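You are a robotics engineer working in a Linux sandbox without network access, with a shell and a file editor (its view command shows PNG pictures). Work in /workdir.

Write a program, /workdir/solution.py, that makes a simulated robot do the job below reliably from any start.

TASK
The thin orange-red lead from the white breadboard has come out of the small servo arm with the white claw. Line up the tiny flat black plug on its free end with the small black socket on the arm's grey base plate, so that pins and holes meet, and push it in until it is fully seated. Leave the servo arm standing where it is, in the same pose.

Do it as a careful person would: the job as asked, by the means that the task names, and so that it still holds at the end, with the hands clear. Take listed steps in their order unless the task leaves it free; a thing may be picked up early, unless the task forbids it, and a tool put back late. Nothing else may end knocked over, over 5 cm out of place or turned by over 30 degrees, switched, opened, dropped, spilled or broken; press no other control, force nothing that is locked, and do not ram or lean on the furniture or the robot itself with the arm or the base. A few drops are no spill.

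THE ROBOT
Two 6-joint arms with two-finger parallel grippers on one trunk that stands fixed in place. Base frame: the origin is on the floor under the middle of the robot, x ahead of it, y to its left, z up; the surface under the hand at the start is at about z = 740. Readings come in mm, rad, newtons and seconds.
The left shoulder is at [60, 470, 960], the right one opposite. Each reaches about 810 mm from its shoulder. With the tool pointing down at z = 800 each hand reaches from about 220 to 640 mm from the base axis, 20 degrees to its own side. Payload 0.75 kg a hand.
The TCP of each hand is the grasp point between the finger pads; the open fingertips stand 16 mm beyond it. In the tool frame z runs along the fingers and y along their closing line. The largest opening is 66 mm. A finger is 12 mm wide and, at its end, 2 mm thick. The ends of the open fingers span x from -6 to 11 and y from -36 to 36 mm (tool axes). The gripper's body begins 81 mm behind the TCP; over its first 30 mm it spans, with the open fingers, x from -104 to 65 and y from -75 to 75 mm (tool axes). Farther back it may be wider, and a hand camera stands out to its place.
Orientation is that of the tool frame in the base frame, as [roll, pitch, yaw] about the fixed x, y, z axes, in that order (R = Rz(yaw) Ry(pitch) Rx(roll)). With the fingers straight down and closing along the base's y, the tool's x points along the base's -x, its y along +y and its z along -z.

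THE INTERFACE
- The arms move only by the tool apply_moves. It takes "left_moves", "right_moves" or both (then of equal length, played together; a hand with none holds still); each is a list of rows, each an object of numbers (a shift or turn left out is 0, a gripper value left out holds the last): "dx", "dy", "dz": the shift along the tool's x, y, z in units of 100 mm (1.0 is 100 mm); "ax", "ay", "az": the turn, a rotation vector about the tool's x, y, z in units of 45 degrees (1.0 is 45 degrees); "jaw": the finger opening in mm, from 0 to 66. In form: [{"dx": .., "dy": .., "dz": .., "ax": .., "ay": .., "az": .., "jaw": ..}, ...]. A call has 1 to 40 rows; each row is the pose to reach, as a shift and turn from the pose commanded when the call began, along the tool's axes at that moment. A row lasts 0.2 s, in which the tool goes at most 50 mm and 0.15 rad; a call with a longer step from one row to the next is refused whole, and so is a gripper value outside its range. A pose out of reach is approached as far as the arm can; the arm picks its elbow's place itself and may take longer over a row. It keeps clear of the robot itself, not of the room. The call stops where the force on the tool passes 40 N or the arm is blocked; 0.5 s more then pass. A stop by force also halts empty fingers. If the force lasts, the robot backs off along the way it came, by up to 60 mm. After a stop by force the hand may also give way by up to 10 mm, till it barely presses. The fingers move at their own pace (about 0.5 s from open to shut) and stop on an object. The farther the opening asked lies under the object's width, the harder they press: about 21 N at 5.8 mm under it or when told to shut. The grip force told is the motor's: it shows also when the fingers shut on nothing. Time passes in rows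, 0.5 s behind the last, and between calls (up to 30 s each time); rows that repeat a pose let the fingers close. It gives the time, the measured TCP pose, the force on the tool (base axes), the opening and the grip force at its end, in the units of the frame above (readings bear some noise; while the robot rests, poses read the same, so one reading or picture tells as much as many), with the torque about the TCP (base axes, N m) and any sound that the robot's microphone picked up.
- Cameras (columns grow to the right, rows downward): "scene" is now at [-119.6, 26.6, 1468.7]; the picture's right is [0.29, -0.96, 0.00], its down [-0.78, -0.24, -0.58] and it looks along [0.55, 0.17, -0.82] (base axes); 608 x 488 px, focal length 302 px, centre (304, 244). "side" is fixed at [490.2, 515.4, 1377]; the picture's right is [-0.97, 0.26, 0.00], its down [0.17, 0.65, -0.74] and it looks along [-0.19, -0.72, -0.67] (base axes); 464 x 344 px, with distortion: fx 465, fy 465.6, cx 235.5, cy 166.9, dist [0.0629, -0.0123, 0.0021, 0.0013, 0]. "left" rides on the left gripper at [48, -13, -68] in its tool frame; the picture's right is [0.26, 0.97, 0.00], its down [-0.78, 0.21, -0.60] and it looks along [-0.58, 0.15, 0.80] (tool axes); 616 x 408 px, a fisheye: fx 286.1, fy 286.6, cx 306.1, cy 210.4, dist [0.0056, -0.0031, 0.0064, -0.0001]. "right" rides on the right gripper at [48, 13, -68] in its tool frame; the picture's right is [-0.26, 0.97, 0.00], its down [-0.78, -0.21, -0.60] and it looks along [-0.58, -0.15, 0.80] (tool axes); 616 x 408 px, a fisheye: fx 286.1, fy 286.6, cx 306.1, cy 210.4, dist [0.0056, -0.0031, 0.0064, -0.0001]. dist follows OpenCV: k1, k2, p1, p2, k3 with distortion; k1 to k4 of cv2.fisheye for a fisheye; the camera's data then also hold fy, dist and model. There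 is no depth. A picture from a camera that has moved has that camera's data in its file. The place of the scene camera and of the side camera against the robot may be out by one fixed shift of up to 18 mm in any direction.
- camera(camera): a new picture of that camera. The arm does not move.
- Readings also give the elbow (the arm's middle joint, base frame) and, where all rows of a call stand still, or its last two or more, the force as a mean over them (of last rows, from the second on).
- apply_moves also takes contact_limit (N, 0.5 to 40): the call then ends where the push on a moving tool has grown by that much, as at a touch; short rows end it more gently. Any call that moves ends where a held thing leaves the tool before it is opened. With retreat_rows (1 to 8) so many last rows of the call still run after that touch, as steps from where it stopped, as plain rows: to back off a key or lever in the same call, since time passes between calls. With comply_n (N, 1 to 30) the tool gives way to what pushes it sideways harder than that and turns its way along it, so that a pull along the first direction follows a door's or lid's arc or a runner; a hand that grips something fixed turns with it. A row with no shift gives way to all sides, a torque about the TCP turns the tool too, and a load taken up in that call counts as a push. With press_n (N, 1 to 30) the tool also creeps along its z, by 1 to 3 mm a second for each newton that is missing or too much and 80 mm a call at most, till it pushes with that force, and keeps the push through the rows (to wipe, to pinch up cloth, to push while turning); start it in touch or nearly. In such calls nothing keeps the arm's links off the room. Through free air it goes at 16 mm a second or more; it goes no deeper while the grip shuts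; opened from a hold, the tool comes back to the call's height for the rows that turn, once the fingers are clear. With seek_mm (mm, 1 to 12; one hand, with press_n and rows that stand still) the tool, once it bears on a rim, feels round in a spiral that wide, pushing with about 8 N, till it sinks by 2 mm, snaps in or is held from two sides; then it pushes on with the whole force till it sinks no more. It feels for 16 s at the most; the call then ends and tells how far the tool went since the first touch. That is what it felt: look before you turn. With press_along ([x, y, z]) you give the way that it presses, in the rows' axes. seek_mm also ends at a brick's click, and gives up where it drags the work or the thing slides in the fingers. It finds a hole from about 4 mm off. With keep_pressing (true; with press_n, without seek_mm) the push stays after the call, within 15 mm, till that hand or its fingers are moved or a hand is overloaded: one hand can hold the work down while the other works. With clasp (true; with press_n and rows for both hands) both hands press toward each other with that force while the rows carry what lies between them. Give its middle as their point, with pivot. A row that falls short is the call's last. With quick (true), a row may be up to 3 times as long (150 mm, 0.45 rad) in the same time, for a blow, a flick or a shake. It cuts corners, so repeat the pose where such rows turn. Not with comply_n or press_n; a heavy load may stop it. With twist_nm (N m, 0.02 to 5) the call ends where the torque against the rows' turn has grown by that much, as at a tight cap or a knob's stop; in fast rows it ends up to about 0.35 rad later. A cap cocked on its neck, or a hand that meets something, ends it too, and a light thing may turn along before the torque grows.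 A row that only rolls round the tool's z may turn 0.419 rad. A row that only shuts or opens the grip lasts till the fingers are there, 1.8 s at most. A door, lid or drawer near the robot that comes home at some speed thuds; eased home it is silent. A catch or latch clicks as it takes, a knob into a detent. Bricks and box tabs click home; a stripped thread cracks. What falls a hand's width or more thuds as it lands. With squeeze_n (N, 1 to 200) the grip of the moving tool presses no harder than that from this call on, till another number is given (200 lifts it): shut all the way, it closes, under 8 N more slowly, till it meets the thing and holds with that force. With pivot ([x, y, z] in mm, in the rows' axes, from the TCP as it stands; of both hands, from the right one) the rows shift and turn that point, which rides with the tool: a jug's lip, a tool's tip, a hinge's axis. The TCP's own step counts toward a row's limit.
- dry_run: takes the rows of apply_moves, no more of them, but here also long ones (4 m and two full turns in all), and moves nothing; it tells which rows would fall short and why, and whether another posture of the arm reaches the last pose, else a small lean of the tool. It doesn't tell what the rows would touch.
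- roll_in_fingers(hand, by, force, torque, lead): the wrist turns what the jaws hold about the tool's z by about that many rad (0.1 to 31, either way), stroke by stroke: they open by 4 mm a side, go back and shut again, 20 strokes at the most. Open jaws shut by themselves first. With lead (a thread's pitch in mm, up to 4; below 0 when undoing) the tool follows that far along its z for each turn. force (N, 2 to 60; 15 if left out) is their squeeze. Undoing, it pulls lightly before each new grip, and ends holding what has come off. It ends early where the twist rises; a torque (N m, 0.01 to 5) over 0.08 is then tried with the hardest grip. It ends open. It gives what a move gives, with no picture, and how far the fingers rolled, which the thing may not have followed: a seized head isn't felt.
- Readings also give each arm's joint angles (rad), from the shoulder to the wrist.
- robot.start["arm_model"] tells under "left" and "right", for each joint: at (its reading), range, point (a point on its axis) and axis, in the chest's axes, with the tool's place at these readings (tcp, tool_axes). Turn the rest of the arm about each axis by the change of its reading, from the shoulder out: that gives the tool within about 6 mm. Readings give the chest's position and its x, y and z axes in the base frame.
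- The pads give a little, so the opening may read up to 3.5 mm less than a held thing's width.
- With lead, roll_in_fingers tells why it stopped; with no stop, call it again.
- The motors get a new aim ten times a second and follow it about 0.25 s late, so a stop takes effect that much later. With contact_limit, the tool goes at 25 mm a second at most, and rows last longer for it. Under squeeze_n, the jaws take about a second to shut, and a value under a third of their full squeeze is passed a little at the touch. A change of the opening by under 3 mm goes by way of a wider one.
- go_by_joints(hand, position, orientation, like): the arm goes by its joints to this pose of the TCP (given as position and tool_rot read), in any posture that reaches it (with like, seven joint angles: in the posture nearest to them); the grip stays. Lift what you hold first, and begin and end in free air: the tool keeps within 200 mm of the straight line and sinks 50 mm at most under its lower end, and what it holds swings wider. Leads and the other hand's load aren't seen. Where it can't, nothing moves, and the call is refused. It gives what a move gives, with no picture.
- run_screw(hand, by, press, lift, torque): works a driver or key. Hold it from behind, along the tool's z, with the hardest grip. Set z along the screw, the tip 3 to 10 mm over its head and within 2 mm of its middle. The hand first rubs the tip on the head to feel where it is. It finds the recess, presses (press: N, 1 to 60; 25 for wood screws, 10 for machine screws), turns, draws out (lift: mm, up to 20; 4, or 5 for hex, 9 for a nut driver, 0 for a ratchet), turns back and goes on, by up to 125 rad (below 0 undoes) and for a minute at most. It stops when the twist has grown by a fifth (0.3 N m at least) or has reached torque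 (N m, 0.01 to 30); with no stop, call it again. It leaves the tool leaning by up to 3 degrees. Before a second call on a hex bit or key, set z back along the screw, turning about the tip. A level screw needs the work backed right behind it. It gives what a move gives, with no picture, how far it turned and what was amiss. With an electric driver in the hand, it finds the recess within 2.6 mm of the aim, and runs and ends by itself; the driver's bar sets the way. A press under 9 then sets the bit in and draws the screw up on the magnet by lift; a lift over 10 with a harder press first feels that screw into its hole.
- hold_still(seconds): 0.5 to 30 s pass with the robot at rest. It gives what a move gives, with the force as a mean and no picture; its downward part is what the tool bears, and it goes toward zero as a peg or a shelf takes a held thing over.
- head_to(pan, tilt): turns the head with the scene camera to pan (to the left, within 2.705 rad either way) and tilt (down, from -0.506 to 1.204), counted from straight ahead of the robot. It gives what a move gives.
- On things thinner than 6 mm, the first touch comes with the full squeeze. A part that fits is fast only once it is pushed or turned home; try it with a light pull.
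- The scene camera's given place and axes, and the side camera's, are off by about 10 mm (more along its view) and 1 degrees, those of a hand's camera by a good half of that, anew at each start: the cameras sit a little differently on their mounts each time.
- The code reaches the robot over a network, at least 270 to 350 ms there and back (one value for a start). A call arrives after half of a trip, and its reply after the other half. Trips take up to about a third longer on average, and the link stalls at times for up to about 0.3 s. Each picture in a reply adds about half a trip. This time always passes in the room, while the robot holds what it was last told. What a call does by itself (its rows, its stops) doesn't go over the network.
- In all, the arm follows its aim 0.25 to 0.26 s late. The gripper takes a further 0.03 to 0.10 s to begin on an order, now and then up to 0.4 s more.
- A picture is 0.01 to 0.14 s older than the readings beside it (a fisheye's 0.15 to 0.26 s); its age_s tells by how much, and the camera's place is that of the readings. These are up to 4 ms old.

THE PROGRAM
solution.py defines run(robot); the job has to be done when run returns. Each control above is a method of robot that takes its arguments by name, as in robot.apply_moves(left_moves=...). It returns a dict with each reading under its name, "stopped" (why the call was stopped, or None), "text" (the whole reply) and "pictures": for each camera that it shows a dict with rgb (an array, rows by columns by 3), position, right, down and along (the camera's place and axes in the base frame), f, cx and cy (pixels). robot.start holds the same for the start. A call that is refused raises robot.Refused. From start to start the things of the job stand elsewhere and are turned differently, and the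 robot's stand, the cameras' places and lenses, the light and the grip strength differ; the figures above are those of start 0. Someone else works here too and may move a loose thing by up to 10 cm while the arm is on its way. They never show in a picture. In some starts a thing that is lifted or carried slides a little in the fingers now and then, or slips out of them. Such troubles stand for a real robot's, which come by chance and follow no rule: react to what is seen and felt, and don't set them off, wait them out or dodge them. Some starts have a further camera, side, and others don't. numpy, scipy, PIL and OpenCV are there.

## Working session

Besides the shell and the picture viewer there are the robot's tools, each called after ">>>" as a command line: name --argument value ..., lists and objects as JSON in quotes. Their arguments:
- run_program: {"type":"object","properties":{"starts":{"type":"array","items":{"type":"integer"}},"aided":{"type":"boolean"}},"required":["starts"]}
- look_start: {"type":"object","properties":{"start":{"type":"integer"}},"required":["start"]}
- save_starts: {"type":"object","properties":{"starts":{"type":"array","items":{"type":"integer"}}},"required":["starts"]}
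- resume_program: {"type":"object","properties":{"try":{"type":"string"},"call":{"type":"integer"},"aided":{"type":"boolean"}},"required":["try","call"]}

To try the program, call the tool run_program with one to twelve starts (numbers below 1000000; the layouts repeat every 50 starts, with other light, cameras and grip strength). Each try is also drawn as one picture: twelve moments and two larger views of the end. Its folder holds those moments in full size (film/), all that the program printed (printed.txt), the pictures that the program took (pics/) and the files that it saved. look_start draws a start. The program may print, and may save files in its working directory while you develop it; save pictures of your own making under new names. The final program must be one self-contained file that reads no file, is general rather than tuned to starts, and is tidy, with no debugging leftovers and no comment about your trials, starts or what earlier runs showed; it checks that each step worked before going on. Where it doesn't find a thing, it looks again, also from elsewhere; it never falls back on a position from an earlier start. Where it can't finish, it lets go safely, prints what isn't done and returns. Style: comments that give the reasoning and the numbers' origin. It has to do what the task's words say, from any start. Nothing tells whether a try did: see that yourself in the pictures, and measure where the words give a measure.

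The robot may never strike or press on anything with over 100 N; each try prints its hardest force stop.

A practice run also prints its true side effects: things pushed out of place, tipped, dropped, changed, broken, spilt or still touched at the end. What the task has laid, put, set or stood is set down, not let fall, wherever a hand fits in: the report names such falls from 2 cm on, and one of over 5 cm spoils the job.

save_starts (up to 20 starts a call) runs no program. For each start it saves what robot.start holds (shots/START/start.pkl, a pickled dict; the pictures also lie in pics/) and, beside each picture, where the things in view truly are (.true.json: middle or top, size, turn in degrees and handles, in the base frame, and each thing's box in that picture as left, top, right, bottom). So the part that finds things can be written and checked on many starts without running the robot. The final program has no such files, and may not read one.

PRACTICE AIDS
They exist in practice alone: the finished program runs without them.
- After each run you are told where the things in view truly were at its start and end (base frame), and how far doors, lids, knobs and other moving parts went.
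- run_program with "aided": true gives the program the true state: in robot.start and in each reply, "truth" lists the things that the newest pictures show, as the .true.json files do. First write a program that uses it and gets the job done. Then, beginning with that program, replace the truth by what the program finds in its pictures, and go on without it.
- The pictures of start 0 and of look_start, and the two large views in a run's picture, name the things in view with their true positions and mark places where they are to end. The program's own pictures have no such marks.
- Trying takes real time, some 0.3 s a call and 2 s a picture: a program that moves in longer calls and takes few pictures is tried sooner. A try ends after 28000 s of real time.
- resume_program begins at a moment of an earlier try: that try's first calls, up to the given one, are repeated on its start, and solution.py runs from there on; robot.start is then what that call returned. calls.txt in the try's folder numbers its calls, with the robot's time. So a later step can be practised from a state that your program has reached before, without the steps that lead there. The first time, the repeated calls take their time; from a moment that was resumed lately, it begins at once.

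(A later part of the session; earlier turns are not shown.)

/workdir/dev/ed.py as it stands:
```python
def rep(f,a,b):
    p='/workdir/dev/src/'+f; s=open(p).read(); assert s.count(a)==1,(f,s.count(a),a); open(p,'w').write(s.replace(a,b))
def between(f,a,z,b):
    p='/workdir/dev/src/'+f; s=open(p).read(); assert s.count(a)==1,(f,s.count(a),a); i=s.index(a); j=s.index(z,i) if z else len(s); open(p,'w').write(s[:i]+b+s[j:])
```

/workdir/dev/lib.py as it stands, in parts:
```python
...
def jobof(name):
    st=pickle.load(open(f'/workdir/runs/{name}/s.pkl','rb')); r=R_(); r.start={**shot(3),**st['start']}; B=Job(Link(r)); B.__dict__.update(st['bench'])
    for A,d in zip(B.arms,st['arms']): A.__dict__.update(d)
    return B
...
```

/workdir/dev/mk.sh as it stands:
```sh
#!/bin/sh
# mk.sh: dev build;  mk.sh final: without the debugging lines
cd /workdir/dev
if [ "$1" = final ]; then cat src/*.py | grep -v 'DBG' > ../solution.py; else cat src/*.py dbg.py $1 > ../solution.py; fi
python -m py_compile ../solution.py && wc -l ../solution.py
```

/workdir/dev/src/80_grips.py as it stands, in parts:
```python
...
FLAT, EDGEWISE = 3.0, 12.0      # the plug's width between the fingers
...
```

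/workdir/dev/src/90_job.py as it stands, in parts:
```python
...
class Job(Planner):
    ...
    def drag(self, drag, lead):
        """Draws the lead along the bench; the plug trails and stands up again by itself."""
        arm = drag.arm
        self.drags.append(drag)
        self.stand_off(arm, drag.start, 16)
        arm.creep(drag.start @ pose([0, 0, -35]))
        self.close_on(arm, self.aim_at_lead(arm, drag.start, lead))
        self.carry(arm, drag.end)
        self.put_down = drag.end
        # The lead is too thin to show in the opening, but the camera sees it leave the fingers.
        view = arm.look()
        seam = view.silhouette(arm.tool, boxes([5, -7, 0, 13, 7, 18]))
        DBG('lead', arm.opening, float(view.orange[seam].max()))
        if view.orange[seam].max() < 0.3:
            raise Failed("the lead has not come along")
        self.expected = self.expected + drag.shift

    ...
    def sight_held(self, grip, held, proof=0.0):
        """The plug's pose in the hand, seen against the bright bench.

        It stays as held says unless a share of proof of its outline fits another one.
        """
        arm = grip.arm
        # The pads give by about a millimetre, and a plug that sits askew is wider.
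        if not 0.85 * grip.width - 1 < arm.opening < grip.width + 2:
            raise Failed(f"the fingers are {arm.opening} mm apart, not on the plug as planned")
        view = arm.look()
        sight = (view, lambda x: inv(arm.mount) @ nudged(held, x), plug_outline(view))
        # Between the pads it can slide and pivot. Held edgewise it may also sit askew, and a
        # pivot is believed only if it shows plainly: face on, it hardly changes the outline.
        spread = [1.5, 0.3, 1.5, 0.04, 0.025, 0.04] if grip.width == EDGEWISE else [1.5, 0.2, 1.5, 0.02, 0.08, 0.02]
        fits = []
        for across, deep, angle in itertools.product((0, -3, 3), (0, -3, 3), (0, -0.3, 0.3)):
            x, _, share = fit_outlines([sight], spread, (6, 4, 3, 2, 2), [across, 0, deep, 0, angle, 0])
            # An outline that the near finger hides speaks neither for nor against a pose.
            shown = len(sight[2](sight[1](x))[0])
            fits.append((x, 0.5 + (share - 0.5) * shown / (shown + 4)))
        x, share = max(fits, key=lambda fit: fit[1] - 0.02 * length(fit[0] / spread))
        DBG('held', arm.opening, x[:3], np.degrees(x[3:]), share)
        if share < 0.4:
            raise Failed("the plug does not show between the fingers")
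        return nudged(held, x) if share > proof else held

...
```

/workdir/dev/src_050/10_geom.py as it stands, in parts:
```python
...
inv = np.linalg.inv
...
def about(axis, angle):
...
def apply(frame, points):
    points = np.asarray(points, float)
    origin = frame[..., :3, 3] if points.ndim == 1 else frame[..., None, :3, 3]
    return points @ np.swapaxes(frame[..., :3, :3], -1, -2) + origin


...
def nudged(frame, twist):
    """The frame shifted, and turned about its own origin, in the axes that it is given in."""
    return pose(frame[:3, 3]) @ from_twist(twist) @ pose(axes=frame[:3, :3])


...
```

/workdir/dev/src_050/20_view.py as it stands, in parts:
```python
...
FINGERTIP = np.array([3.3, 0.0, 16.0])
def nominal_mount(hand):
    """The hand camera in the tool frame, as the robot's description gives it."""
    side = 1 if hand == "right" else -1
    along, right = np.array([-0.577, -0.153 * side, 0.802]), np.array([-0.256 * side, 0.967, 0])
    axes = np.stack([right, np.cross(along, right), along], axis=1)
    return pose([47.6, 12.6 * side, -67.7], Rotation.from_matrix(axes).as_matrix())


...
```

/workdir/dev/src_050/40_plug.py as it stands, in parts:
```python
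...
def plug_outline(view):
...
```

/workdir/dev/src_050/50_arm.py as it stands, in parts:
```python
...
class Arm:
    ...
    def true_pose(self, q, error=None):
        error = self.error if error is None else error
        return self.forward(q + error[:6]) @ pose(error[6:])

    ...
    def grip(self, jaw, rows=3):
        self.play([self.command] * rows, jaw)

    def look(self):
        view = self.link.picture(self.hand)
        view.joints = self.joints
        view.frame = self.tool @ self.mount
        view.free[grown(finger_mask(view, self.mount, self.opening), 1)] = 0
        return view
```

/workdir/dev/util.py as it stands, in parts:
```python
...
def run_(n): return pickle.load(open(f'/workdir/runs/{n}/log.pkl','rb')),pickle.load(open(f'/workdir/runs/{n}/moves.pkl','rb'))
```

```bash
cd /workdir/dev; python - <<'E'
from lib import *
L,M=run_('053_start302'); B=jobof('053_start302'); r=B.arms[0]
print(B.rig[:3,3], r.mount[:3,3], nominal_mount('left')[:3,3],np.degrees(r.error[:6]),r.error[6:])
for m in M:
    if 49<=m['n']<=72:
        T=r.true_pose(m['q']); p=m['truth']['servo lead rig plug']; print(m['n'],m['tag'],m['w'],apply(T,FINGERTIP).round(1),p['centre'],p['tilt'],apply(inv(T),p['centre']).round(1))
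E
grep "^5[0-9] held\|socket" ../runs/053_start302/detail.txt | cut -c1-150
```

```text
[388.93 -74.19 740.  ] [ 47.98 -10.71 -65.02] [ 47.6 -12.6 -67.7] [ 0.61  0.03 -0.11 -0.76 -0.05  1.99] [ 0.15 -0.03 -0.49]
49 creep 28.1 [410.6  45.2 754.3] [413.0, 40.0, 746.0] 0 [ 5.9  2.  25.5]
50 creep 28.1 [410.2  45.  753.9] [413.0, 40.0, 746.0] 0 [ 5.6  2.5 25.2]
51 creep 28.1 [410.5  40.7 749.9] [413.0, 40.0, 746.0] 1 [ 5.7  2.5 19.2]
52 creep 28.1 [411.3  38.4 748. ] [413.0, 40.0, 746.0] 2 [ 5.8  1.8 16.2]
53 creep 28.1 [410.5  36.9 747.1] [413.0, 40.0, 746.0] 2 [ 6.1  2.7 14.6]
54 creep 28.1 [411.1  35.2 746.9] [413.0, 40.0, 746.0] 1 [ 7.1  2.2 13.2]
55 grip 11.3 [411.9  34.6 747.4] [414.0, 39.0, 746.0] 1 [ 7.2  2.5 13.8]
56 follow 11.3 [409.1  50.6 759. ] [411.0, 55.0, 758.0] 1 [ 6.9  2.2 13.5]
59 follow 11.3 [408.6  51.2 759. ] [410.0, 55.0, 758.0] 1 [ 6.5  1.7 13.9]
61 follow 11.3 [428.7 -21.  775.4] [432.0, -17.0, 775.0] 6 [ 7.2  1.7 13. ]
62 creep 11.3 [428.8 -21.3 775.6] [432.0, -17.0, 775.0] 6 [ 7.4  1.4 12.9]
64 creep 11.3 [426.4 -25.6 773. ] [430.0, -22.0, 772.0] 6 [ 7.3  2.  13.5]
65 creep 11.3 [426.2 -26.9 772.5] [429.0, -23.0, 772.0] 6 [ 7.   1.3 13.2]
66 creep 11.3 [426.4 -27.6 770.4] [430.0, -23.0, 770.0] 6 [ 7.6  1.7 12.5]
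67 creep 11.3 [426.8 -28.2 769.3] [430.0, -24.0, 768.0] 5 [ 7.9  1.5 13.5]
68 creep 11.3 [425.8 -27.6 765.9] [429.0, -23.0, 765.0] 5 [ 7.9  1.3 12.9]
69 creep 11.3 [427.1 -28.1 766.2] [430.0, -24.0, 765.0] 5 [ 7.7  1.3 13.5]
70 creep 11.3 [426.9 -28.5 764.7] [430.0, -24.0, 764.0] 5 [ 7.6  1.3 12.9]
71 creep 11.3 [425.5 -26.9 763.7] [429.0, -23.0, 763.0] 6 [ 7.3  1.8 13.1]
72 creep 11.3 [424.8 -25.4 761.1] [428.0, -21.0, 760.0] 6 [ 7.9  1.3 13.3]
57 held 11.3 [-2.33  0.39  4.12] [-1.06 -0.62 -1.16] 0.8410174880763116
57 held [409.7  47.4 756.7] yaw -85 tilt 5 TRUE [411.0, 55.0, 758.0] inrig [-126.6  -22.4   18. ] yaw -80.0 tilt 1
63 socket [-0.23 -0.06  0.52] [ 0.12 -0.14 -0.07] 0.7378640776699029
172 socket [0.23 0.26 0.38] [ 0.11 -0.17 -0.37] 0.7989130434782609
```

```bash
cd /workdir/dev; cat t_dep.py; sed -n '/^def fit_outlines/,/^def [a-z_]*(.*$/p' src/20_view.py src/30_rig.py | head -70
```

```text
from lib import *
import os
R=[]
for f in sorted(glob.glob('/workdir/runs/0[3-9]*/detail.txt')):
    name=f.split('/')[-2]
    if name<(sys.argv[1] if sys.argv[1:] else '033') or not os.path.exists(f.replace('detail.txt','moves.pkl')) or not os.path.exists(f.replace('detail.txt','s.pkl')): continue
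    L={e['n']:e for e in pickle.load(open(f.replace('detail.txt','log.pkl'),'rb'))}; B=jobof(name); X=None
    for l in open(f):
        if ' approach ' in l: X=np.zeros(3)
        elif X is not None and (m:=re.match(r'\d+ held [\d.]+ \[(.*?)\]',l)): X+=np.array(m[1].split(),float)
        elif X is not None and (m:=re.match(r'(\d+) hover \[(.*?)\].*inrig \[(.*?)\].* tilt (\d+)',l)):
            e=L[int(m[1])]; a=B.arms[HANDS.index(e['cam'])]; a.link.state=e['state']
            E=a.tool[:3,:3].T@B.rig[:3,:3]@(np.array(m[3].split(),float)-np.array(m[2].split(),float))
            r=unit((FINGERTIP-a.mount[:3,3])*[1,0,1]); p=np.cross([0,1,0],r)
            if int(m[4])<30: R.append([int(name[:3]),int(name[9:]),a.opening,np.degrees(np.arcsin(-a.tool[2,0])),X@r,E@r,X@p,E@p,E[1]])
            X=None
R=np.array(R)
for w in (R[:,2]<5,R[:,2]>5):
    S=R[w]; print(len(S),'err ray/perp/y mean',S[:,[5,7,8]].mean(0),'sd',S[:,[5,7,8]].std(0),'| without fit',(S[:,4]+S[:,5]).mean().round(2),(S[:,4]+S[:,5]).std().round(2),'slope',np.polyfit(S[:,4],S[:,5],1))
    print('; '.join(f"{s[1]:.0f} l{s[3]:.0f} {s[4]:.1f}>{s[5]:.1f}" for s in S[np.argsort(S[:,4])]))
def fit_outlines(sights, spread, reaches, start=None):
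    """Finds the parameters that lay dark outlines on the edges in the pictures.

    A sight is (view, place, outline): place(parameters) gives the thing's pose in the
    camera and outline(that pose) its outline. spread is each parameter's prior deviation
    from zero, and reaches are the search widths in px, round by round. Returns the
    parameters, their covariance and the share of the outline that lies on an edge.
    """
    spread = np.asarray(spread, float)
    x = np.zeros(len(spread)) if start is None else np.array(start, float)
    for reach in reaches:
        normal, pull, on_edge = np.diag(spread ** -2.0), -x / spread ** 2, [np.zeros(1)]
        noise = max(0.4, reach / 5)
        for view, place, outline in sights:
            points, tangents = outline(place(x))
            if not len(points):
                continue
            pixels, normals = outline_pixels(view, place(x), points, tangents)
            offset, slope = view.edges(pixels, normals, reach)
            moved = np.stack([apply(place(x + step), points) for step in 1e-4 * np.eye(len(x))])
            jacobian = ((view.pixels(moved) - pixels) * normals).sum(axis=2).T / 1e-4
            # Grain gives slopes of up to 4 grey levels a pixel; outliers fade out.
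            weight = np.clip((slope - 4) / 10, 0, 1) / (1 + (offset / (2 * noise)) ** 2) ** 2
            normal += jacobian.T @ (jacobian * weight[:, None]) / noise ** 2
            pull += jacobian.T @ (weight * offset) / noise ** 2
            on_edge.append((slope > 6) & (np.abs(offset) < 1.0))
        x = x + np.linalg.solve(normal, pull)
    return x, np.linalg.inv(normal), np.concatenate(on_edge).mean()


# ---------------------------------------------------------------- the fingers
# Triangulated from hand pictures at several openings, in tool axes, for the finger on
# the +y side with the jaws shut. Its inner face leans back by 6 degrees.

FINGER_EDGES = [([5.9, -0.1, 16.0], [0.3, -0.1, 16.0], 8),
                ([-2.76, 0.24, 12.73], [-25.64, 6.61, -50.0], 16),
                ([15.45, 17.73, -20.0], [8.58, 3.14, 14.0], 12)]
FINGER_BLADE = np.array([[8.2, 0, 16], [-1.6, 0, 16], [8.2, 2.3, 16], [-1.6, 2.3, 16],
                         [-32.3, 8.5, -68], [-32.3, 30, -68], [19.7, 5.8, -42], [19.7, 27, -42]])
FINGER_ROOT = np.array([[x, y, z] for y in (6.0, 34.0) for x, z in
                        ((19, -40), (26, -44), (30, -50), (31, -58), (24, -75), (-32, -75))])
FINGERTIP = np.array([3.3, 0.0, 16.0])


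def nominal_mount(hand):
```

```bash
cd /workdir/dev; python t_dep.py 043; sed -n '/def edges/,/^def /p' src/20_view.py
```

```text
38 err ray/perp/y mean [ 0.07  0.14 -0.01] sd [2.22 0.5  0.45] | without fit -1.01 3.15 slope [0.61 0.72]
266 l50 -4.2>-2.2; 262 l37 -3.9>-1.4; 215 l-27 -3.7>3.0; 107 l58 -3.4>-1.3; 28 l-22 -2.8>2.0; 24 l50 -2.8>-4.0; 309 l47 -2.6>-0.9; 24 l50 -2.6>-4.3; 22 l50 -2.4>-3.6; 27 l45 -2.2>-0.3; 157 l57 -2.1>-2.0; 203 l47 -1.9>-1.2; 26 l40 -1.8>-0.4; 23 l-23 -1.8>2.5; 107 l59 -1.7>-1.3; 306 l50 -1.4>-0.1; 311 l-28 -1.4>3.3; 304 l48 -1.1>-0.1; 212 l25 -0.9>-0.6; 21 l40 -0.8>0.4; 24 l43 -0.5>-0.4; 317 l-6 -0.5>-1.2; 205 l30 -0.5>-0.5; 74 l45 -0.3>-1.0; 25 l47 -0.2>0.8; 301 l39 -0.0>-0.3; 162 l20 0.1>4.5; 207 l32 0.1>2.5; 107 l24 0.1>5.9; 78 l-26 0.1>-1.2; 212 l31 0.2>1.0; 301 l-23 0.3>0.4; 167 l1 0.4>0.5; 319 l44 0.7>-1.9; 200 l-28 0.7>0.4; 20 l29 0.9>1.0; 213 l7 1.0>0.3; 107 l22 2.1>4.3
10 err ray/perp/y mean [-1.58 -0.51  0.03] sd [2.22 1.02 0.55] | without fit -0.23 1.08 slope [-1.3   0.18]
29 l-16 -0.2>-0.2; 308 l-24 0.2>0.5; 70 l38 0.4>-0.2; 20 l39 0.5>1.0; 31 l44 0.9>-2.4; 310 l29 1.1>-2.8; 314 l30 1.4>-1.0; 30 l49 1.6>-2.5; 20 l43 2.0>-1.2; 302 l43 5.5>-7.1
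    def edges(self, pixels, normals, reach):
        """Offset along each normal to the best dark-to-bright step, and its slope."""
        steps = np.arange(-reach - 2, reach + 2.01, 0.5)
        line = pixels[:, None] + steps[None, :, None] * normals[:, None]
        side = (normals[:, ::-1] * [1, -1])[:, None]
        profile = sum(sample(self.grey, line + k * side) for k in (-0.7, 0, 0.7)) / 3
        slope = 2 * gaussian_filter1d(profile, 1.6, axis=1, order=1, mode="nearest")
        near = np.exp(-0.5 * (steps / (1.2 * reach)) ** 2)
        best = np.argmax((slope * near)[:, 4:-4], axis=1) + 4
        left, top, right = (slope[np.arange(len(pixels)), best + k] for k in (-1, 0, 1))
        vertex = 0.5 * (left - right) / np.minimum(left - 2 * top + right, -1e-6)
        return steps[best] + 0.5 * np.clip(vertex, -1.5, 1.5), top


def sample(image, pixels, order=1, mode="nearest"):
```

```bash
cd /workdir/dev; grep -n -A4 "^def nudged" src/*.py; python - <<'E'
from ed import *
between('90_job.py','''        view = arm.look()
        sight = (view, lambda x: inv(arm.mount) @ nudged(held, x)''','''        fits = []
        for across''','''        view, sightline = arm.look(), about(Y, np.arctan2(*(held - arm.mount)[[0, 2], 3]))

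        def moved(x):
            return nudged(held, np.r_[sightline @ x[:3], x[3:]])

        sight = (view, lambda x: inv(arm.mount) @ moved(x), plug_outline(view))
        # Between the pads it can slide and pivot. Held edgewise it may also sit askew, but it is
        # seen face on, so blur changes its outline more than its distance or a pivot does.
        spread = [1.5, 0.3, 0.15, 0.04, 0.025, 0.04] if grip.width == EDGEWISE else [1.5, 0.2, 1.5, 0.02, 0.08, 0.02]
''')
rep('90_job.py','return nudged(held, x) if share > proof','return moved(x) if share > proof')
E
cat t_fit.py
```

```text
src/10_geom.py:77:def nudged(frame, twist):
src/10_geom.py-78-    """The frame shifted, and turned about its own origin, in the axes that it is given in."""
src/10_geom.py-79-    return pose(frame[:3, 3]) @ from_twist(twist) @ pose(axes=frame[:3, :3])
src/10_geom.py-80-
src/10_geom.py-81-
from lib import *
from multiprocessing import Pool
if len(sys.argv)>1: exec(open(sys.argv[1]).read())
S=pickle.load(open('/tmp/set2.pkl','rb'))
def one(i):
    name,n,p,E=S[i]; V=[getview(e) for e in E]; P=[q for q in plug_places(V) if length(q-p['centre'])<25]
    if not P: return 'noplace'
    plug,share=fit_plug(V,P[0]); lead,_=trace_lead(V,plug); tilt=np.degrees(np.arccos(plug[2,2]))
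    dy=min(abs(np.degrees(wrapped(y-np.radians(p['yaw'])))) for y in (np.arctan2(-plug[0,1],plug[1,1]),bearing(plug[:3,0])))
    right=abs(tilt-p['tilt'])<6 and (dy<10 or p['tilt']>50); acc=share>0.76 and is_lead_end(V,plug,lead)
    return 'ok' if right and acc else f"{'WRONG' if acc else 'rej+' if right else 'rej-'} {share:.2f} {len(lead)} t{tilt:.0f}/{p['tilt']} y{dy:.0f}"
with Pool(2) as P: R=P.map(one,range(len(S)))
print(len(R),collections.Counter(r.split()[0] for r in R))
print('; '.join(f"{s[0][:3]}/{s[0][9:]}:{s[1]} {r}" for s,r in zip(S,R) if r!='ok'))
```

```bash
cd /workdir/dev; ./mk.sh
```

```text
1839 ../solution.py
```

>>> run_program --starts '[318,321,322,323,325,326,327,329]' --aided true

```text
start 318: the program ran to its end; ended at 286 s after 163 calls; force stops 0; side effects: none; picture: runs/054_start318/film.png
truly, at the start (base frame, mm): servo claw rig middle [484.0, -141.0, 765.0], turned -49.0 degrees; claw boom middle [507.0, -182.0, 826.0], turned to -0.0 degrees (shut -25.0, open 50.0); claw turntable middle [481.0, -143.0, 815.0], turned to -0.0 degrees (shut -75.0, open 75.0); claw wrist middle [545.0, -221.0, 815.0], turned to 0.0 degrees (shut -75.0, open 75.0); claw finger middle [559.0, -259.0, 828.0], turned to 17.5 degrees (shut 0.0, open 35.0); claw thumb middle [589.0, -233.0, 828.0], turned to 17.5 degrees (shut 0.0, open 35.0); pan knob middle [574.0, 269.0, 769.0], turned to 0.0 degrees (shut -150.0, open 150.0); roll knob middle [594.0, 244.0, 769.0], turned to -0.0 degrees (shut -150.0, open 150.0); tilt knob middle [613.0, 219.0, 769.0], turned to -50.0 degrees (shut -150.0, open 150.0); knob board middle [622.0, 237.0, 760.0], turned -52.0 degrees; servo lead middle [633.0, 177.0, 763.0]; crocodile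 clip middle [650.0, 312.0, 800.0], turned -142.0 degrees; claw wire middle [666.0, 294.0, 798.0]; roll wire middle [653.0, 316.0, 793.0]; pan wire middle [655.0, 315.0, 794.0]
truly, at the end (base frame, mm): servo lead rig plug middle [463.0, -89.0, 762.0], turned -55.0 degrees; servo claw rig middle [483.0, -142.0, 765.0], turned -48.0 degrees; claw finger middle [561.0, -257.0, 827.0], turned to 17.5 degrees (shut 0.0, open 35.0); claw wrist middle [545.0, -220.0, 814.0], turned to 0.1 degrees (shut -75.0, open 75.0); stripboard middle [575.0, -645.0, 748.0], turned -84.0 degrees; claw boom middle [507.0, -182.0, 826.0], turned to -0.4 degrees (shut -25.0, open 50.0); claw thumb middle [590.0, -231.0, 827.0], turned to 17.5 degrees (shut 0.0, open 35.0); crocodile clip middle [649.0, 307.0, 800.0], turned -148.0 degrees; roll wire middle [653.0, 310.0, 793.0]; pan wire middle [654.0, 309.0, 794.0]; claw turntable middle [480.0, -144.0, 815.0], turned to 0.0 degrees (shut -75.0, open 75.0); claw wire middle [664.0, 289.0, 798.0]; pliers middle [657.0, -666.0, 748.0], turned -94.0 degrees; knob board middle [619.0, 234.0, 760.0], turned -54.0 degrees; tilt wire middle [696.0, 272.0, 803.0]; weight disc middle [699.0, 313.0, 768.0], turned -102.0 degrees
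truly, parts that move: claw boom turns from -25 (shut) to 50 (open) degrees: -0 at the start, -0.4 to -0 on the way, -0.4 at the end; claw turntable turns from -75 (shut) to 75 (open) degrees: -0 at the start, -0 to -0 on the way, 0 at the end; claw wrist turns from -75 (shut) to 75 (open) degrees: 0 at the start, 0 to 0.1 on the way, 0.1 at the end; claw finger turns from 0 (shut) to 35 (open) degrees: 17.5 at the start, 17.5 to 17.5 on the way, 17.5 at the end; claw thumb turns from 0 (shut) to 35 (open) degrees: 17.5 at the start, 17.5 to 17.5 on the way, 17.5 at the end; pan knob turns from -150 (shut) to 150 (open) degrees: 0 at the start, 0 to 0 on the way, 0 at the end; roll knob turns from -150 (shut) to 150 (open) degrees: -0 at the start, -0 to -0 on the way, -0 at the end; tilt knob turns from -150 (shut) to 150 (open) degrees: -50 at the start, -50 to -50 on the way, -50 at the end
stored s.pkl 31
[41] [485.5  33.4 746.7] yaw -28 tilt 1 46 grip 2.8 left w12 lean 37 open 28
held 11.2 [-4.9  0.   0. ] [ 0.7 -0.6 -1.6] 0.54
slack 11.33
  [76] ['heard: snap']
ins -2.5 6 0 [-2.9 -0.3  2.8  0.2  0.3  0.2] 11.2
  [81] ['heard: pop']
[93] the fingers are 0.0 mm apart, not on the plug as planned @sight_held<new<plug_in<attempt
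[113] [470.7 -53.2 745.3] yaw -46 tilt 17 46 grip 3.4 right w3 lean -16 open 14
slack 11.73
socket [-1.  -2.6 -0.7] [-0.3  0.   0.3] 0.46
  [143] ['heard: snap']
ins 0 1 0 [ 0.2  0.7  2.   0.3 -0.2 -0. ] 2.2
END 163 285.7 TRUE [463.0, -89.0, 762.0] inrig [-52.8  20.6  22. ] yaw -55.0 tilt 0

start 321: the program ran to its end; ended at 195 s after 92 calls; force stops 0; side effects: none; picture: runs/054_start321/film.png
truly, at the start (base frame, mm): servo lead rig plug middle [386.0, 103.0, 746.0], turned 165.0 degrees; servo claw rig middle [362.0, 3.0, 765.0], turned 154.0 degrees; claw finger middle [245.0, 81.0, 828.0], turned to 17.5 degrees (shut 0.0, open 35.0); claw boom middle [324.0, 31.0, 826.0], turned to -0.0 degrees (shut -25.0, open 50.0); claw wrist middle [274.0, 52.0, 815.0], turned to 0.0 degrees (shut -75.0, open 75.0); claw thumb middle [228.0, 45.0, 828.0], turned to 17.5 degrees (shut 0.0, open 35.0); claw turntable middle [364.0, 6.0, 815.0], turned to -0.0 degrees (shut -75.0, open 75.0); pan knob middle [524.0, 269.0, 769.0], turned to 0.0 degrees (shut -150.0, open 150.0); knob board middle [572.0, 237.0, 760.0], turned -52.0 degrees; servo lead middle [595.0, 179.0, 760.0]; crocodile clip middle [600.0, 312.0, 800.0], turned -142.0 degrees; claw wire middle [616.0, 294.0, 798.0]; roll wire middle [603.0, 316.0, 793.0]; pan wire middle [605.0, 315.0, 794.0]; tilt wire middle [649.0, 280.0, 801.0]; crocodile clip middle [658.0, 238.0, 793.0], turned -142.0 degrees
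truly, at the end (base frame, mm): servo lead rig plug middle [400.0, -38.0, 762.0], turned 148.0 degrees; servo claw rig middle [362.0, 3.0, 765.0], turned 155.0 degrees; stripboard middle [525.0, -645.0, 748.0], turned -84.0 degrees; pliers middle [607.0, -665.0, 748.0], turned -94.0 degrees; weight disc middle [648.0, 313.0, 768.0], turned -102.0 degrees; knob board middle [572.0, 237.0, 760.0], turned -52.0 degrees; breadboard middle [684.0, 321.0, 806.0], turned -142.0 degrees; fibreboard base plate middle [682.0, 401.0, 742.0], turned -113.0 degrees; test cube middle [700.0, -385.0, 748.0], turned -78.0 degrees; crocodile clip middle [658.0, 238.0, 793.0], turned -142.0 degrees; screw dish middle [730.0, -460.0, 753.0], turned -90.0 degrees; claw finger middle [245.0, 81.0, 828.0], turned to 17.5 degrees (shut 0.0, open 35.0)
truly, parts that move: claw finger turns from 0 (shut) to 35 (open) degrees: 17.5 at the start, 17.5 to 17.5 on the way, 17.5 at the end; claw boom turns from -25 (shut) to 50 (open) degrees: -0 at the start, -0.2 to -0 on the way, -0.2 at the end; claw wrist turns from -75 (shut) to 75 (open) degrees: 0 at the start, 0 to 0.1 on the way, 0.1 at the end; claw thumb turns from 0 (shut) to 35 (open) degrees: 17.5 at the start, 17.5 to 17.5 on the way, 17.5 at the end; claw turntable turns from -75 (shut) to 75 (open) degrees: -0 at the start, -0 to -0 on the way, -0 at the end; pan knob turns from -150 (shut) to 150 (open) degrees: 0 at the start, 0 to 0 on the way, 0 at the end; claw knob turns from -150 (shut) to 150 (open) degrees: 0 at the start, 0 to 0 on the way, 0 at the end; tilt knob turns from -150 (shut) to 150 (open) degrees: -50 at the start, -50 to -50 on the way, -50 at the end
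stored s.pkl 31
[41] [380.7 102.4 745.6] yaw 165 tilt 0 46 grip 3.8 left w3 lean 48 open 11
slack 3.58
  [72] ['heard: snap']
ins 0 0 0 [-0.2  0.5 -0.3 -0.1 -0.  -0.2] 2.2
END 92 194.5 TRUE [400.0, -38.0, 762.0] inrig [-51.8  21.1  22. ] yaw 148.0 tilt 0

start 322: the program ran to its end; ended at 245 s after 105 calls; force stops 0; side effects: none; picture: runs/054_start322/film.png
truly, at the start (base frame, mm): servo lead rig plug middle [357.0, 163.0, 746.0], turned 88.0 degrees; servo claw rig middle [421.0, -49.0, 765.0], turned -164.0 degrees; claw finger middle [282.0, -68.0, 828.0], turned to 17.5 degrees (shut 0.0, open 35.0); claw thumb middle [293.0, -106.0, 828.0], turned to 17.5 degrees (shut 0.0, open 35.0); claw wrist middle [323.0, -70.0, 815.0], turned to 0.0 degrees (shut -75.0, open 75.0); claw boom middle [374.0, -53.0, 826.0], turned to -0.0 degrees (shut -25.0, open 50.0); pan knob middle [524.0, 269.0, 769.0], turned to 0.0 degrees (shut -150.0, open 150.0); roll knob middle [544.0, 244.0, 769.0], turned to -0.0 degrees (shut -150.0, open 150.0); crocodile clip middle [600.0, 312.0, 800.0], turned -142.0 degrees; claw turntable middle [420.0, -46.0, 815.0], turned to -0.0 degrees (shut -75.0, open 75.0); roll wire middle [603.0, 316.0, 793.0]; pan wire middle [605.0, 315.0, 794.0]; tilt knob middle [563.0, 219.0, 769.0], turned to -50.0 degrees (shut -150.0, open 150.0); claw wire middle [616.0, 294.0, 798.0]; servo lead middle [563.0, 193.0, 764.0]; knob board middle [572.0, 237.0, 760.0], turned -52.0 degrees
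truly, at the end (base frame, mm): servo lead rig plug middle [477.0, -55.0, 762.0], turned -165.0 degrees; servo claw rig middle [421.0, -49.0, 765.0], turned -164.0 degrees; stripboard middle [525.0, -645.0, 748.0], turned -84.0 degrees; pan knob middle [524.0, 269.0, 769.0], turned to 0.0 degrees (shut -150.0, open 150.0); roll wire middle [603.0, 316.0, 793.0]; claw wire middle [616.0, 294.0, 798.0]; roll knob middle [544.0, 244.0, 769.0], turned to 0.0 degrees (shut -150.0, open 150.0); pliers middle [607.0, -666.0, 748.0], turned -94.0 degrees; tilt wire middle [649.0, 280.0, 801.0]; tilt knob middle [563.0, 219.0, 769.0], turned to -50.0 degrees (shut -150.0, open 150.0); weight disc middle [649.0, 313.0, 768.0], turned -102.0 degrees; knob board middle [572.0, 237.0, 760.0], turned -52.0 degrees; capacitor middle [674.0, 286.0, 814.0], turned -142.0 degrees; breadboard middle [684.0, 321.0, 806.0], turned -142.0 degrees; fibreboard base plate middle [682.0, 401.0, 742.0], turned -113.0 degrees; claw thumb middle [293.0, -106.0, 828.0], turned to 17.5 degrees (shut 0.0, open 35.0)
truly, parts that move: claw finger turns from 0 (shut) to 35 (open) degrees: 17.5 at the start, 17.5 to 17.5 on the way, 17.5 at the end; claw thumb turns from 0 (shut) to 35 (open) degrees: 17.5 at the start, 17.5 to 17.5 on the way, 17.5 at the end; claw wrist turns from -75 (shut) to 75 (open) degrees: 0 at the start, 0 to 0 on the way, 0 at the end; claw boom turns from -25 (shut) to 50 (open) degrees: -0 at the start, -0.1 to -0 on the way, -0.1 at the end; pan knob turns from -150 (shut) to 150 (open) degrees: 0 at the start, 0 to 0 on the way, 0 at the end; roll knob turns from -150 (shut) to 150 (open) degrees: -0 at the start, -0 to -0 on the way, 0 at the end; claw turntable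 turns from -75 (shut) to 75 (open) degrees: -0 at the start, -0 to -0 on the way, 0 at the end; tilt knob turns from -150 (shut) to 150 (open) degrees: -50 at the start, -50 to -50 on the way, -50 at the end
stored s.pkl 30
[40] [360.3 163.2 745.4] yaw 86 tilt 4 46 grip 2.9 right w3 lean 44 open 19
  [85] ['heard: snap']
ins 2.5 -1 0 [-0.2 -2.3 -0.6 -0.  -0.2 -0.3] 2.1
END 105 244.6 TRUE [477.0, -55.0, 762.0] inrig [-52.2  21.2  22. ] yaw -165.0 tilt 0

start 323: the program ran to its end; ended at 228 s after 107 calls; force stops 0; side effects: none; picture: runs/054_start323/film.png
truly, at the start (base frame, mm): servo lead rig plug middle [529.0, -12.0, 746.0], turned -73.0 degrees; servo claw rig middle [406.0, -9.0, 765.0], turned 70.0 degrees; claw thumb middle [434.0, 128.0, 828.0], turned to 17.5 degrees (shut 0.0, open 35.0); claw boom middle [430.0, 32.0, 826.0], turned to -0.0 degrees (shut -25.0, open 50.0); claw wrist middle [446.0, 83.0, 815.0], turned to 0.0 degrees (shut -75.0, open 75.0); claw finger middle [471.0, 115.0, 828.0], turned to 17.5 degrees (shut 0.0, open 35.0); claw turntable middle [409.0, -10.0, 815.0], turned to -0.0 degrees (shut -75.0, open 75.0); pan knob middle [524.0, 219.0, 769.0], turned to 0.0 degrees (shut -150.0, open 150.0); roll knob middle [544.0, 194.0, 769.0], turned to -0.0 degrees (shut -150.0, open 150.0); tilt knob middle [563.0, 169.0, 769.0], turned to -50.0 degrees (shut -150.0, open 150.0); claw knob middle [583.0, 144.0, 769.0], turned to 0.0 degrees (shut -150.0, open 150.0); knob board middle [572.0, 187.0, 760.0], turned -52.0 degrees; crocodile clip middle [600.0, 262.0, 800.0], turned -142.0 degrees; claw wire middle [616.0, 244.0, 798.0]; roll wire middle [603.0, 266.0, 793.0]; pan wire middle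 [605.0, 265.0, 794.0]
truly, at the end (base frame, mm): servo lead rig plug middle [369.0, -51.0, 762.0], turned 64.0 degrees; servo claw rig middle [406.0, -9.0, 765.0], turned 70.0 degrees; crocodile clip middle [599.0, 263.0, 800.0], turned -143.0 degrees; stripboard middle [525.0, -695.0, 748.0], turned -84.0 degrees; roll wire middle [603.0, 266.0, 793.0]; pan wire middle [604.0, 265.0, 794.0]; pan knob middle [524.0, 219.0, 769.0], turned to 0.0 degrees (shut -150.0, open 150.0); claw wire middle [615.0, 244.0, 798.0]; claw thumb middle [435.0, 128.0, 828.0], turned to 17.5 degrees (shut 0.0, open 35.0); roll knob middle [544.0, 194.0, 769.0], turned to -0.0 degrees (shut -150.0, open 150.0); timer chip middle [662.0, 259.0, 804.0], turned -143.0 degrees; claw finger middle [472.0, 115.0, 828.0], turned to 17.5 degrees (shut 0.0, open 35.0); pliers middle [607.0, -716.0, 748.0], turned -94.0 degrees; test cube middle [700.0, -435.0, 748.0], turned -78.0 degrees; tilt wire middle [648.0, 230.0, 802.0]; weight disc middle [649.0, 263.0, 768.0], turned -102.0 degrees
truly, parts that move: claw thumb turns from 0 (shut) to 35 (open) degrees: 17.5 at the start, 17.5 to 17.5 on the way, 17.5 at the end; claw boom turns from -25 (shut) to 50 (open) degrees: -0 at the start, -0.2 to -0 on the way, -0.2 at the end; claw wrist turns from -75 (shut) to 75 (open) degrees: 0 at the start, 0 to 0.1 on the way, 0.1 at the end; claw finger turns from 0 (shut) to 35 (open) degrees: 17.5 at the start, 17.5 to 17.5 on the way, 17.5 at the end; claw turntable turns from -75 (shut) to 75 (open) degrees: -0 at the start, -0.2 to -0 on the way, -0.2 at the end; pan knob turns from -150 (shut) to 150 (open) degrees: 0 at the start, 0 to 0 on the way, 0 at the end; roll knob turns from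 -150 (shut) to 150 (open) degrees: -0 at the start, -0 to -0 on the way, -0 at the end; tilt knob turns from -150 (shut) to 150 (open) degrees: -50 at the start, -50 to -50 on the way, -50 at the end
stored s.pkl 31
[42] [530.   -8.9 746.7] yaw -74 tilt 2 46 grip 4.9 right w3 lean -22 open 19
slack 11.25
  [87] ['heard: snap']
ins 2.5 1 0 [-0.3 -2.8  0.8 -0.1  0.2 -0.3] 2.2
END 107 228.1 TRUE [369.0, -51.0, 762.0] inrig [-52.1  20.4  22. ] yaw 64.0 tilt 0

start 325: the program ran to its end; ended at 244 s after 147 calls; force stops 0; side effects: none; picture: runs/054_start325/film.png
truly, at the start (base frame, mm): servo lead rig plug middle [378.0, 71.0, 746.0], turned 121.0 degrees; servo claw rig middle [471.0, -17.0, 765.0], turned 75.0 degrees; claw turntable middle [474.0, -18.0, 815.0], turned to -0.0 degrees (shut -75.0, open 75.0); claw thumb middle [487.0, 122.0, 828.0], turned to 17.5 degrees (shut 0.0, open 35.0); claw boom middle [492.0, 26.0, 826.0], turned to -0.0 degrees (shut -25.0, open 50.0); claw finger middle [525.0, 112.0, 828.0], turned to 17.5 degrees (shut 0.0, open 35.0); claw wrist middle [502.0, 78.0, 815.0], turned to 0.0 degrees (shut -75.0, open 75.0); servo lead middle [568.0, 196.0, 764.0]; pan knob middle [524.0, 319.0, 769.0], turned to 0.0 degrees (shut -150.0, open 150.0); roll knob middle [544.0, 294.0, 769.0], turned to -0.0 degrees (shut -150.0, open 150.0); tilt knob middle [563.0, 269.0, 769.0], turned to -50.0 degrees (shut -150.0, open 150.0); knob board middle [572.0, 287.0, 760.0], turned -52.0 degrees; crocodile clip middle [600.0, 362.0, 800.0], turned -142.0 degrees; claw wire middle [616.0, 344.0, 798.0]
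truly, at the end (base frame, mm): servo lead rig plug middle [438.0, -62.0, 762.0], turned 77.0 degrees; servo claw rig middle [471.0, -17.0, 765.0], turned 75.0 degrees; stripboard middle [525.0, -595.0, 748.0], turned -84.0 degrees; crocodile clip middle [600.0, 362.0, 800.0], turned -144.0 degrees; roll wire middle [603.0, 365.0, 793.0]; pan wire middle [605.0, 365.0, 794.0]; roll knob middle [544.0, 294.0, 769.0], turned to -0.0 degrees (shut -150.0, open 150.0); claw wire middle [616.0, 344.0, 798.0]; tilt knob middle [563.0, 269.0, 769.0], turned to -50.0 degrees (shut -150.0, open 150.0); pliers middle [607.0, -615.0, 748.0], turned -94.0 degrees; knob board middle [572.0, 287.0, 760.0], turned -52.0 degrees; tilt wire middle [648.0, 329.0, 802.0]; timer chip middle [663.0, 357.0, 804.0], turned -144.0 degrees; weight disc middle [649.0, 363.0, 768.0], turned -102.0 degrees; capacitor middle [673.0, 333.0, 814.0], turned -144.0 degrees; claw knob middle [583.0, 244.0, 769.0], turned to 0.0 degrees (shut -150.0, open 150.0)
truly, parts that move: claw turntable turns from -75 (shut) to 75 (open) degrees: -0 at the start, -0 to -0 on the way, 0 at the end; claw thumb turns from 0 (shut) to 35 (open) degrees: 17.5 at the start, 17.5 to 17.5 on the way, 17.5 at the end; claw boom turns from -25 (shut) to 50 (open) degrees: -0 at the start, -0.5 to -0 on the way, -0.5 at the end; claw finger turns from 0 (shut) to 35 (open) degrees: 17.5 at the start, 17.5 to 17.5 on the way, 17.5 at the end; claw wrist turns from -75 (shut) to 75 (open) degrees: 0 at the start, 0 to 0.2 on the way, 0.2 at the end; pan knob turns from -150 (shut) to 150 (open) degrees: 0 at the start, 0 to 0 on the way, 0 at the end; roll knob turns from -150 (shut) to 150 (open) degrees: -0 at the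 start, -0 to -0 on the way, -0 at the end; tilt knob turns from -150 (shut) to 150 (open) degrees: -50 at the start, -50 to -50 on the way, -50 at the end
stored s.pkl 31
[41] [387.9  71.4 745.7] yaw 122 tilt 0 23 grip 0.6 left w3 lean 48 open 11
slack 11.55
  [126] ['heard: snap']
ins 0 -1 5 [-0.4 -1.4  1.1 -4.7  0.3  0.5] 2.1
END 147 244.1 TRUE [438.0, -62.0, 762.0] inrig [-52.   20.2  22. ] yaw 77.0 tilt 0

start 326: the program ran to its end; ended at 174 s after 92 calls; force stops 0; side effects: none; picture: runs/054_start326/film.png
truly, at the start (base frame, mm): servo lead rig plug middle [408.0, 170.0, 746.0], turned 58.0 degrees; servo claw rig middle [426.0, -28.0, 765.0], turned 80.0 degrees; claw turntable middle [430.0, -29.0, 815.0], turned to -0.0 degrees (shut -75.0, open 75.0); claw boom middle [443.0, 16.0, 826.0], turned to -0.0 degrees (shut -25.0, open 50.0); claw wrist middle [450.0, 69.0, 815.0], turned to 0.0 degrees (shut -75.0, open 75.0); claw thumb middle [431.0, 112.0, 828.0], turned to 17.5 degrees (shut 0.0, open 35.0); claw finger middle [470.0, 105.0, 828.0], turned to 17.5 degrees (shut 0.0, open 35.0); pan knob middle [474.0, 319.0, 769.0], turned to 0.0 degrees (shut -150.0, open 150.0); roll knob middle [494.0, 294.0, 769.0], turned to -0.0 degrees (shut -150.0, open 150.0); tilt knob middle [513.0, 269.0, 769.0], turned to -50.0 degrees (shut -150.0, open 150.0); claw knob middle [533.0, 244.0, 769.0], turned to 0.0 degrees (shut -150.0, open 150.0); knob board middle [522.0, 287.0, 760.0], turned -52.0 degrees; crocodile clip middle [550.0, 362.0, 800.0], turned -142.0 degrees; claw wire middle [566.0, 344.0, 798.0]; roll wire middle [553.0, 366.0, 793.0]; pan wire middle [555.0, 365.0, 794.0]
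truly, at the end (base frame, mm): servo lead rig plug middle [396.0, -76.0, 762.0], turned 80.0 degrees; servo claw rig middle [426.0, -28.0, 765.0], turned 80.0 degrees; crocodile clip middle [551.0, 359.0, 800.0], turned -148.0 degrees; stripboard middle [475.0, -595.0, 748.0], turned -84.0 degrees; pan knob middle [473.0, 318.0, 769.0], turned to -0.0 degrees (shut -150.0, open 150.0); roll wire middle [555.0, 361.0, 793.0]; pan wire middle [556.0, 360.0, 794.0]; claw wire middle [567.0, 340.0, 798.0]; roll knob middle [492.0, 293.0, 769.0], turned to -0.0 degrees (shut -150.0, open 150.0); pliers middle [557.0, -616.0, 748.0], turned -94.0 degrees; tilt wire middle [598.0, 323.0, 803.0]; timer chip middle [614.0, 349.0, 804.0], turned -148.0 degrees; tilt knob middle [512.0, 267.0, 769.0], turned to -50.0 degrees (shut -150.0, open 150.0); weight disc middle [599.0, 363.0, 768.0], turned -102.0 degrees; knob board middle [521.0, 285.0, 760.0], turned -53.0 degrees; breadboard middle [636.0, 359.0, 806.0], turned -148.0 degrees
truly, parts that move: claw turntable turns from -75 (shut) to 75 (open) degrees: -0 at the start, -0 to -0 on the way, -0 at the end; claw boom turns from -25 (shut) to 50 (open) degrees: -0 at the start, -0.1 to -0 on the way, -0.1 at the end; claw wrist turns from -75 (shut) to 75 (open) degrees: 0 at the start, 0 to 0 on the way, 0 at the end; claw thumb turns from 0 (shut) to 35 (open) degrees: 17.5 at the start, 17.5 to 17.5 on the way, 17.5 at the end; claw finger turns from 0 (shut) to 35 (open) degrees: 17.5 at the start, 17.5 to 17.5 on the way, 17.5 at the end; pan knob turns from -150 (shut) to 150 (open) degrees: 0 at the start, 0 to 0 on the way, -0 at the end; roll knob turns from -150 (shut) to 150 (open) degrees: -0 at the start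, -0 to -0 on the way, -0 at the end; tilt knob turns from -150 (shut) to 150 (open) degrees: -50 at the start, -50 to -50 on the way, -50 at the end
stored s.pkl 30
[40] [409.9 169.7 745. ] yaw 57 tilt 0 46 grip 1.8 left w3 lean 39 open 14
slack 10.9
  [71] ['heard: snap']
ins 0 0 0 [ 0.3  0.1  0.1  0.1 -0.1 -0.1] 2.0
END 92 173.4 TRUE [396.0, -76.0, 762.0] inrig [-52.5  21.2  22. ] yaw 80.0 tilt 0

start 327: the program ran to its end; ended at 259 s after 107 calls; force stops 0; side effects: none; picture: runs/054_start327/film.png
truly, at the start (base frame, mm): servo lead rig plug middle [356.0, 221.0, 746.0], turned -106.0 degrees; servo claw rig middle [445.0, -119.0, 765.0], turned -109.0 degrees; claw boom middle [421.0, -160.0, 826.0], turned to -0.0 degrees (shut -25.0, open 50.0); claw turntable middle [442.0, -118.0, 815.0], turned to -0.0 degrees (shut -75.0, open 75.0); claw wrist middle [407.0, -212.0, 815.0], turned to 0.0 degrees (shut -75.0, open 75.0); claw finger middle [382.0, -244.0, 828.0], turned to 17.5 degrees (shut 0.0, open 35.0); claw thumb middle [419.0, -257.0, 828.0], turned to 17.5 degrees (shut 0.0, open 35.0); pan knob middle [524.0, 319.0, 769.0], turned to 0.0 degrees (shut -150.0, open 150.0); crocodile clip middle [600.0, 362.0, 800.0], turned -142.0 degrees; servo lead middle [573.0, 264.0, 763.0]; roll wire middle [603.0, 366.0, 793.0]; knob board middle [572.0, 287.0, 760.0], turned -52.0 degrees; claw wire middle [616.0, 344.0, 798.0]; pan wire middle [605.0, 365.0, 794.0]; tilt wire middle [649.0, 330.0, 801.0]; crocodile clip middle [659.0, 288.0, 793.0], turned -142.0 degrees
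truly, at the end (base frame, mm): servo lead rig plug middle [481.0, -76.0, 762.0], turned -113.0 degrees; servo claw rig middle [445.0, -119.0, 765.0], turned -109.0 degrees; claw thumb middle [420.0, -257.0, 828.0], turned to 17.5 degrees (shut 0.0, open 35.0); claw finger middle [382.0, -244.0, 828.0], turned to 17.5 degrees (shut 0.0, open 35.0); stripboard middle [525.0, -595.0, 748.0], turned -84.0 degrees; claw wrist middle [407.0, -212.0, 815.0], turned to 0.0 degrees (shut -75.0, open 75.0); crocodile clip middle [600.0, 362.0, 800.0], turned -142.0 degrees; claw boom middle [421.0, -160.0, 826.0], turned to -0.1 degrees (shut -25.0, open 50.0); pliers middle [607.0, -616.0, 748.0], turned -94.0 degrees; knob board middle [572.0, 287.0, 760.0], turned -52.0 degrees; weight disc middle [649.0, 363.0, 768.0], turned -102.0 degrees; breadboard middle [684.0, 371.0, 806.0], turned -142.0 degrees; crocodile clip middle [658.0, 288.0, 793.0], turned -142.0 degrees; fibreboard base plate middle [682.0, 450.0, 742.0], turned -113.0 degrees; claw turntable middle [442.0, -118.0, 815.0], turned to 0.0 degrees (shut -75.0, open 75.0); test cube middle [700.0, -335.0, 748.0], turned -78.0 degrees
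truly, parts that move: claw boom turns from -25 (shut) to 50 (open) degrees: -0 at the start, -0.1 to -0 on the way, -0.1 at the end; claw turntable turns from -75 (shut) to 75 (open) degrees: -0 at the start, -0 to -0 on the way, 0 at the end; claw wrist turns from -75 (shut) to 75 (open) degrees: 0 at the start, 0 to 0 on the way, 0 at the end; claw finger turns from 0 (shut) to 35 (open) degrees: 17.5 at the start, 17.5 to 17.5 on the way, 17.5 at the end; claw thumb turns from 0 (shut) to 35 (open) degrees: 17.5 at the start, 17.5 to 17.5 on the way, 17.5 at the end; pan knob turns from -150 (shut) to 150 (open) degrees: 0 at the start, 0 to 0 on the way, 0 at the end; tilt knob turns from -150 (shut) to 150 (open) degrees: -50 at the start, -50 to -50 on the way, -50 at the end; claw knob turns from -150 (shut) to 150 (open) degrees: 0 at the start, 0 to 0 on the way, 0 at the end
stored s.pkl 30
[48] close views show no plug near [ 737. -366.  746.] @inspect<new<find_plug<attempt
[55] [356.2 221.5 745.1] yaw -105 tilt 2 46 grip 3.2 left w3 lean 44 open 14
slack 6.43
  [86] ['heard: snap']
ins 0 0 0 [-0.   0.4  0.4  0.2  0.1 -0.2] 2.2
END 107 258.5 TRUE [481.0, -76.0, 762.0] inrig [-52.4  20.   22. ] yaw -113.0 tilt 0

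start 329: the program ran to its end; ended at 177 s after 92 calls; force stops 0; side effects: none; picture: runs/054_start329/film.png
truly, at the start (base frame, mm): servo lead rig plug middle [301.0, 197.0, 746.0], turned 109.0 degrees; servo claw rig middle [319.0, 34.0, 765.0], turned -79.0 degrees; claw boom middle [319.0, -14.0, 826.0], turned to -0.0 degrees (shut -25.0, open 50.0); claw turntable middle [315.0, 33.0, 815.0], turned to -0.0 degrees (shut -75.0, open 75.0); claw wrist middle [332.0, -65.0, 815.0], turned to 0.0 degrees (shut -75.0, open 75.0); claw thumb middle [365.0, -98.0, 828.0], turned to 17.5 degrees (shut 0.0, open 35.0); claw finger middle [327.0, -106.0, 828.0], turned to 17.5 degrees (shut 0.0, open 35.0); pan knob middle [474.0, 319.0, 769.0], turned to 0.0 degrees (shut -150.0, open 150.0); roll knob middle [494.0, 294.0, 769.0], turned to -0.0 degrees (shut -150.0, open 150.0); crocodile clip middle [550.0, 362.0, 800.0], turned -142.0 degrees; tilt knob middle [513.0, 269.0, 769.0], turned to -50.0 degrees (shut -150.0, open 150.0); roll wire middle [553.0, 366.0, 793.0]; pan wire middle [555.0, 365.0, 794.0]; claw wire middle [566.0, 344.0, 798.0]; servo lead middle [512.0, 237.0, 764.0]; knob board middle [522.0, 287.0, 760.0], turned -52.0 degrees
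truly, at the end (base frame, mm): servo lead rig plug middle [330.0, 89.0, 762.0], turned -78.0 degrees; servo claw rig middle [319.0, 34.0, 765.0], turned -79.0 degrees; crocodile clip middle [550.0, 362.0, 800.0], turned -142.0 degrees; roll wire middle [553.0, 366.0, 793.0]; pan wire middle [555.0, 365.0, 794.0]; pan knob middle [474.0, 319.0, 769.0], turned to 0.0 degrees (shut -150.0, open 150.0); stripboard middle [475.0, -595.0, 748.0], turned -84.0 degrees; claw wire middle [566.0, 344.0, 798.0]; roll knob middle [494.0, 294.0, 769.0], turned to -0.0 degrees (shut -150.0, open 150.0); timer chip middle [613.0, 359.0, 804.0], turned -142.0 degrees; tilt wire middle [599.0, 330.0, 801.0]; pliers middle [557.0, -616.0, 748.0], turned -94.0 degrees; tilt knob middle [513.0, 269.0, 769.0], turned to -50.0 degrees (shut -150.0, open 150.0); capacitor middle [624.0, 336.0, 814.0], turned -142.0 degrees; weight disc middle [599.0, 363.0, 768.0], turned -102.0 degrees; knob board middle [522.0, 287.0, 760.0], turned -52.0 degrees
truly, parts that move: claw boom turns from -25 (shut) to 50 (open) degrees: -0 at the start, -0.1 to -0 on the way, -0.1 at the end; claw turntable turns from -75 (shut) to 75 (open) degrees: -0 at the start, -0 to -0 on the way, 0 at the end; claw wrist turns from -75 (shut) to 75 (open) degrees: 0 at the start, 0 to 0 on the way, 0 at the end; claw thumb turns from 0 (shut) to 35 (open) degrees: 17.5 at the start, 17.5 to 17.5 on the way, 17.5 at the end; claw finger turns from 0 (shut) to 35 (open) degrees: 17.5 at the start, 17.5 to 17.5 on the way, 17.5 at the end; pan knob turns from -150 (shut) to 150 (open) degrees: 0 at the start, 0 to 0 on the way, 0 at the end; roll knob turns from -150 (shut) to 150 (open) degrees: -0 at the start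, -0 to -0 on the way, -0 at the end; tilt knob turns from -150 (shut) to 150 (open) degrees: -50 at the start, -50 to -50 on the way, -50 at the end
stored s.pkl 31
[41] [303.8 198.1 745.2] yaw 109 tilt 0 33 grip 0.8 left w12 lean -16 open 20
  [72] ['heard: snap']
ins 0 -0.7 0 [-0.1  0.5  0.9  0.2 -0.   0.1] 11.3
END 92 177.0 TRUE [330.0, 89.0, 762.0] inrig [-51.9  21.3  22. ] yaw -78.0 tilt 0
```

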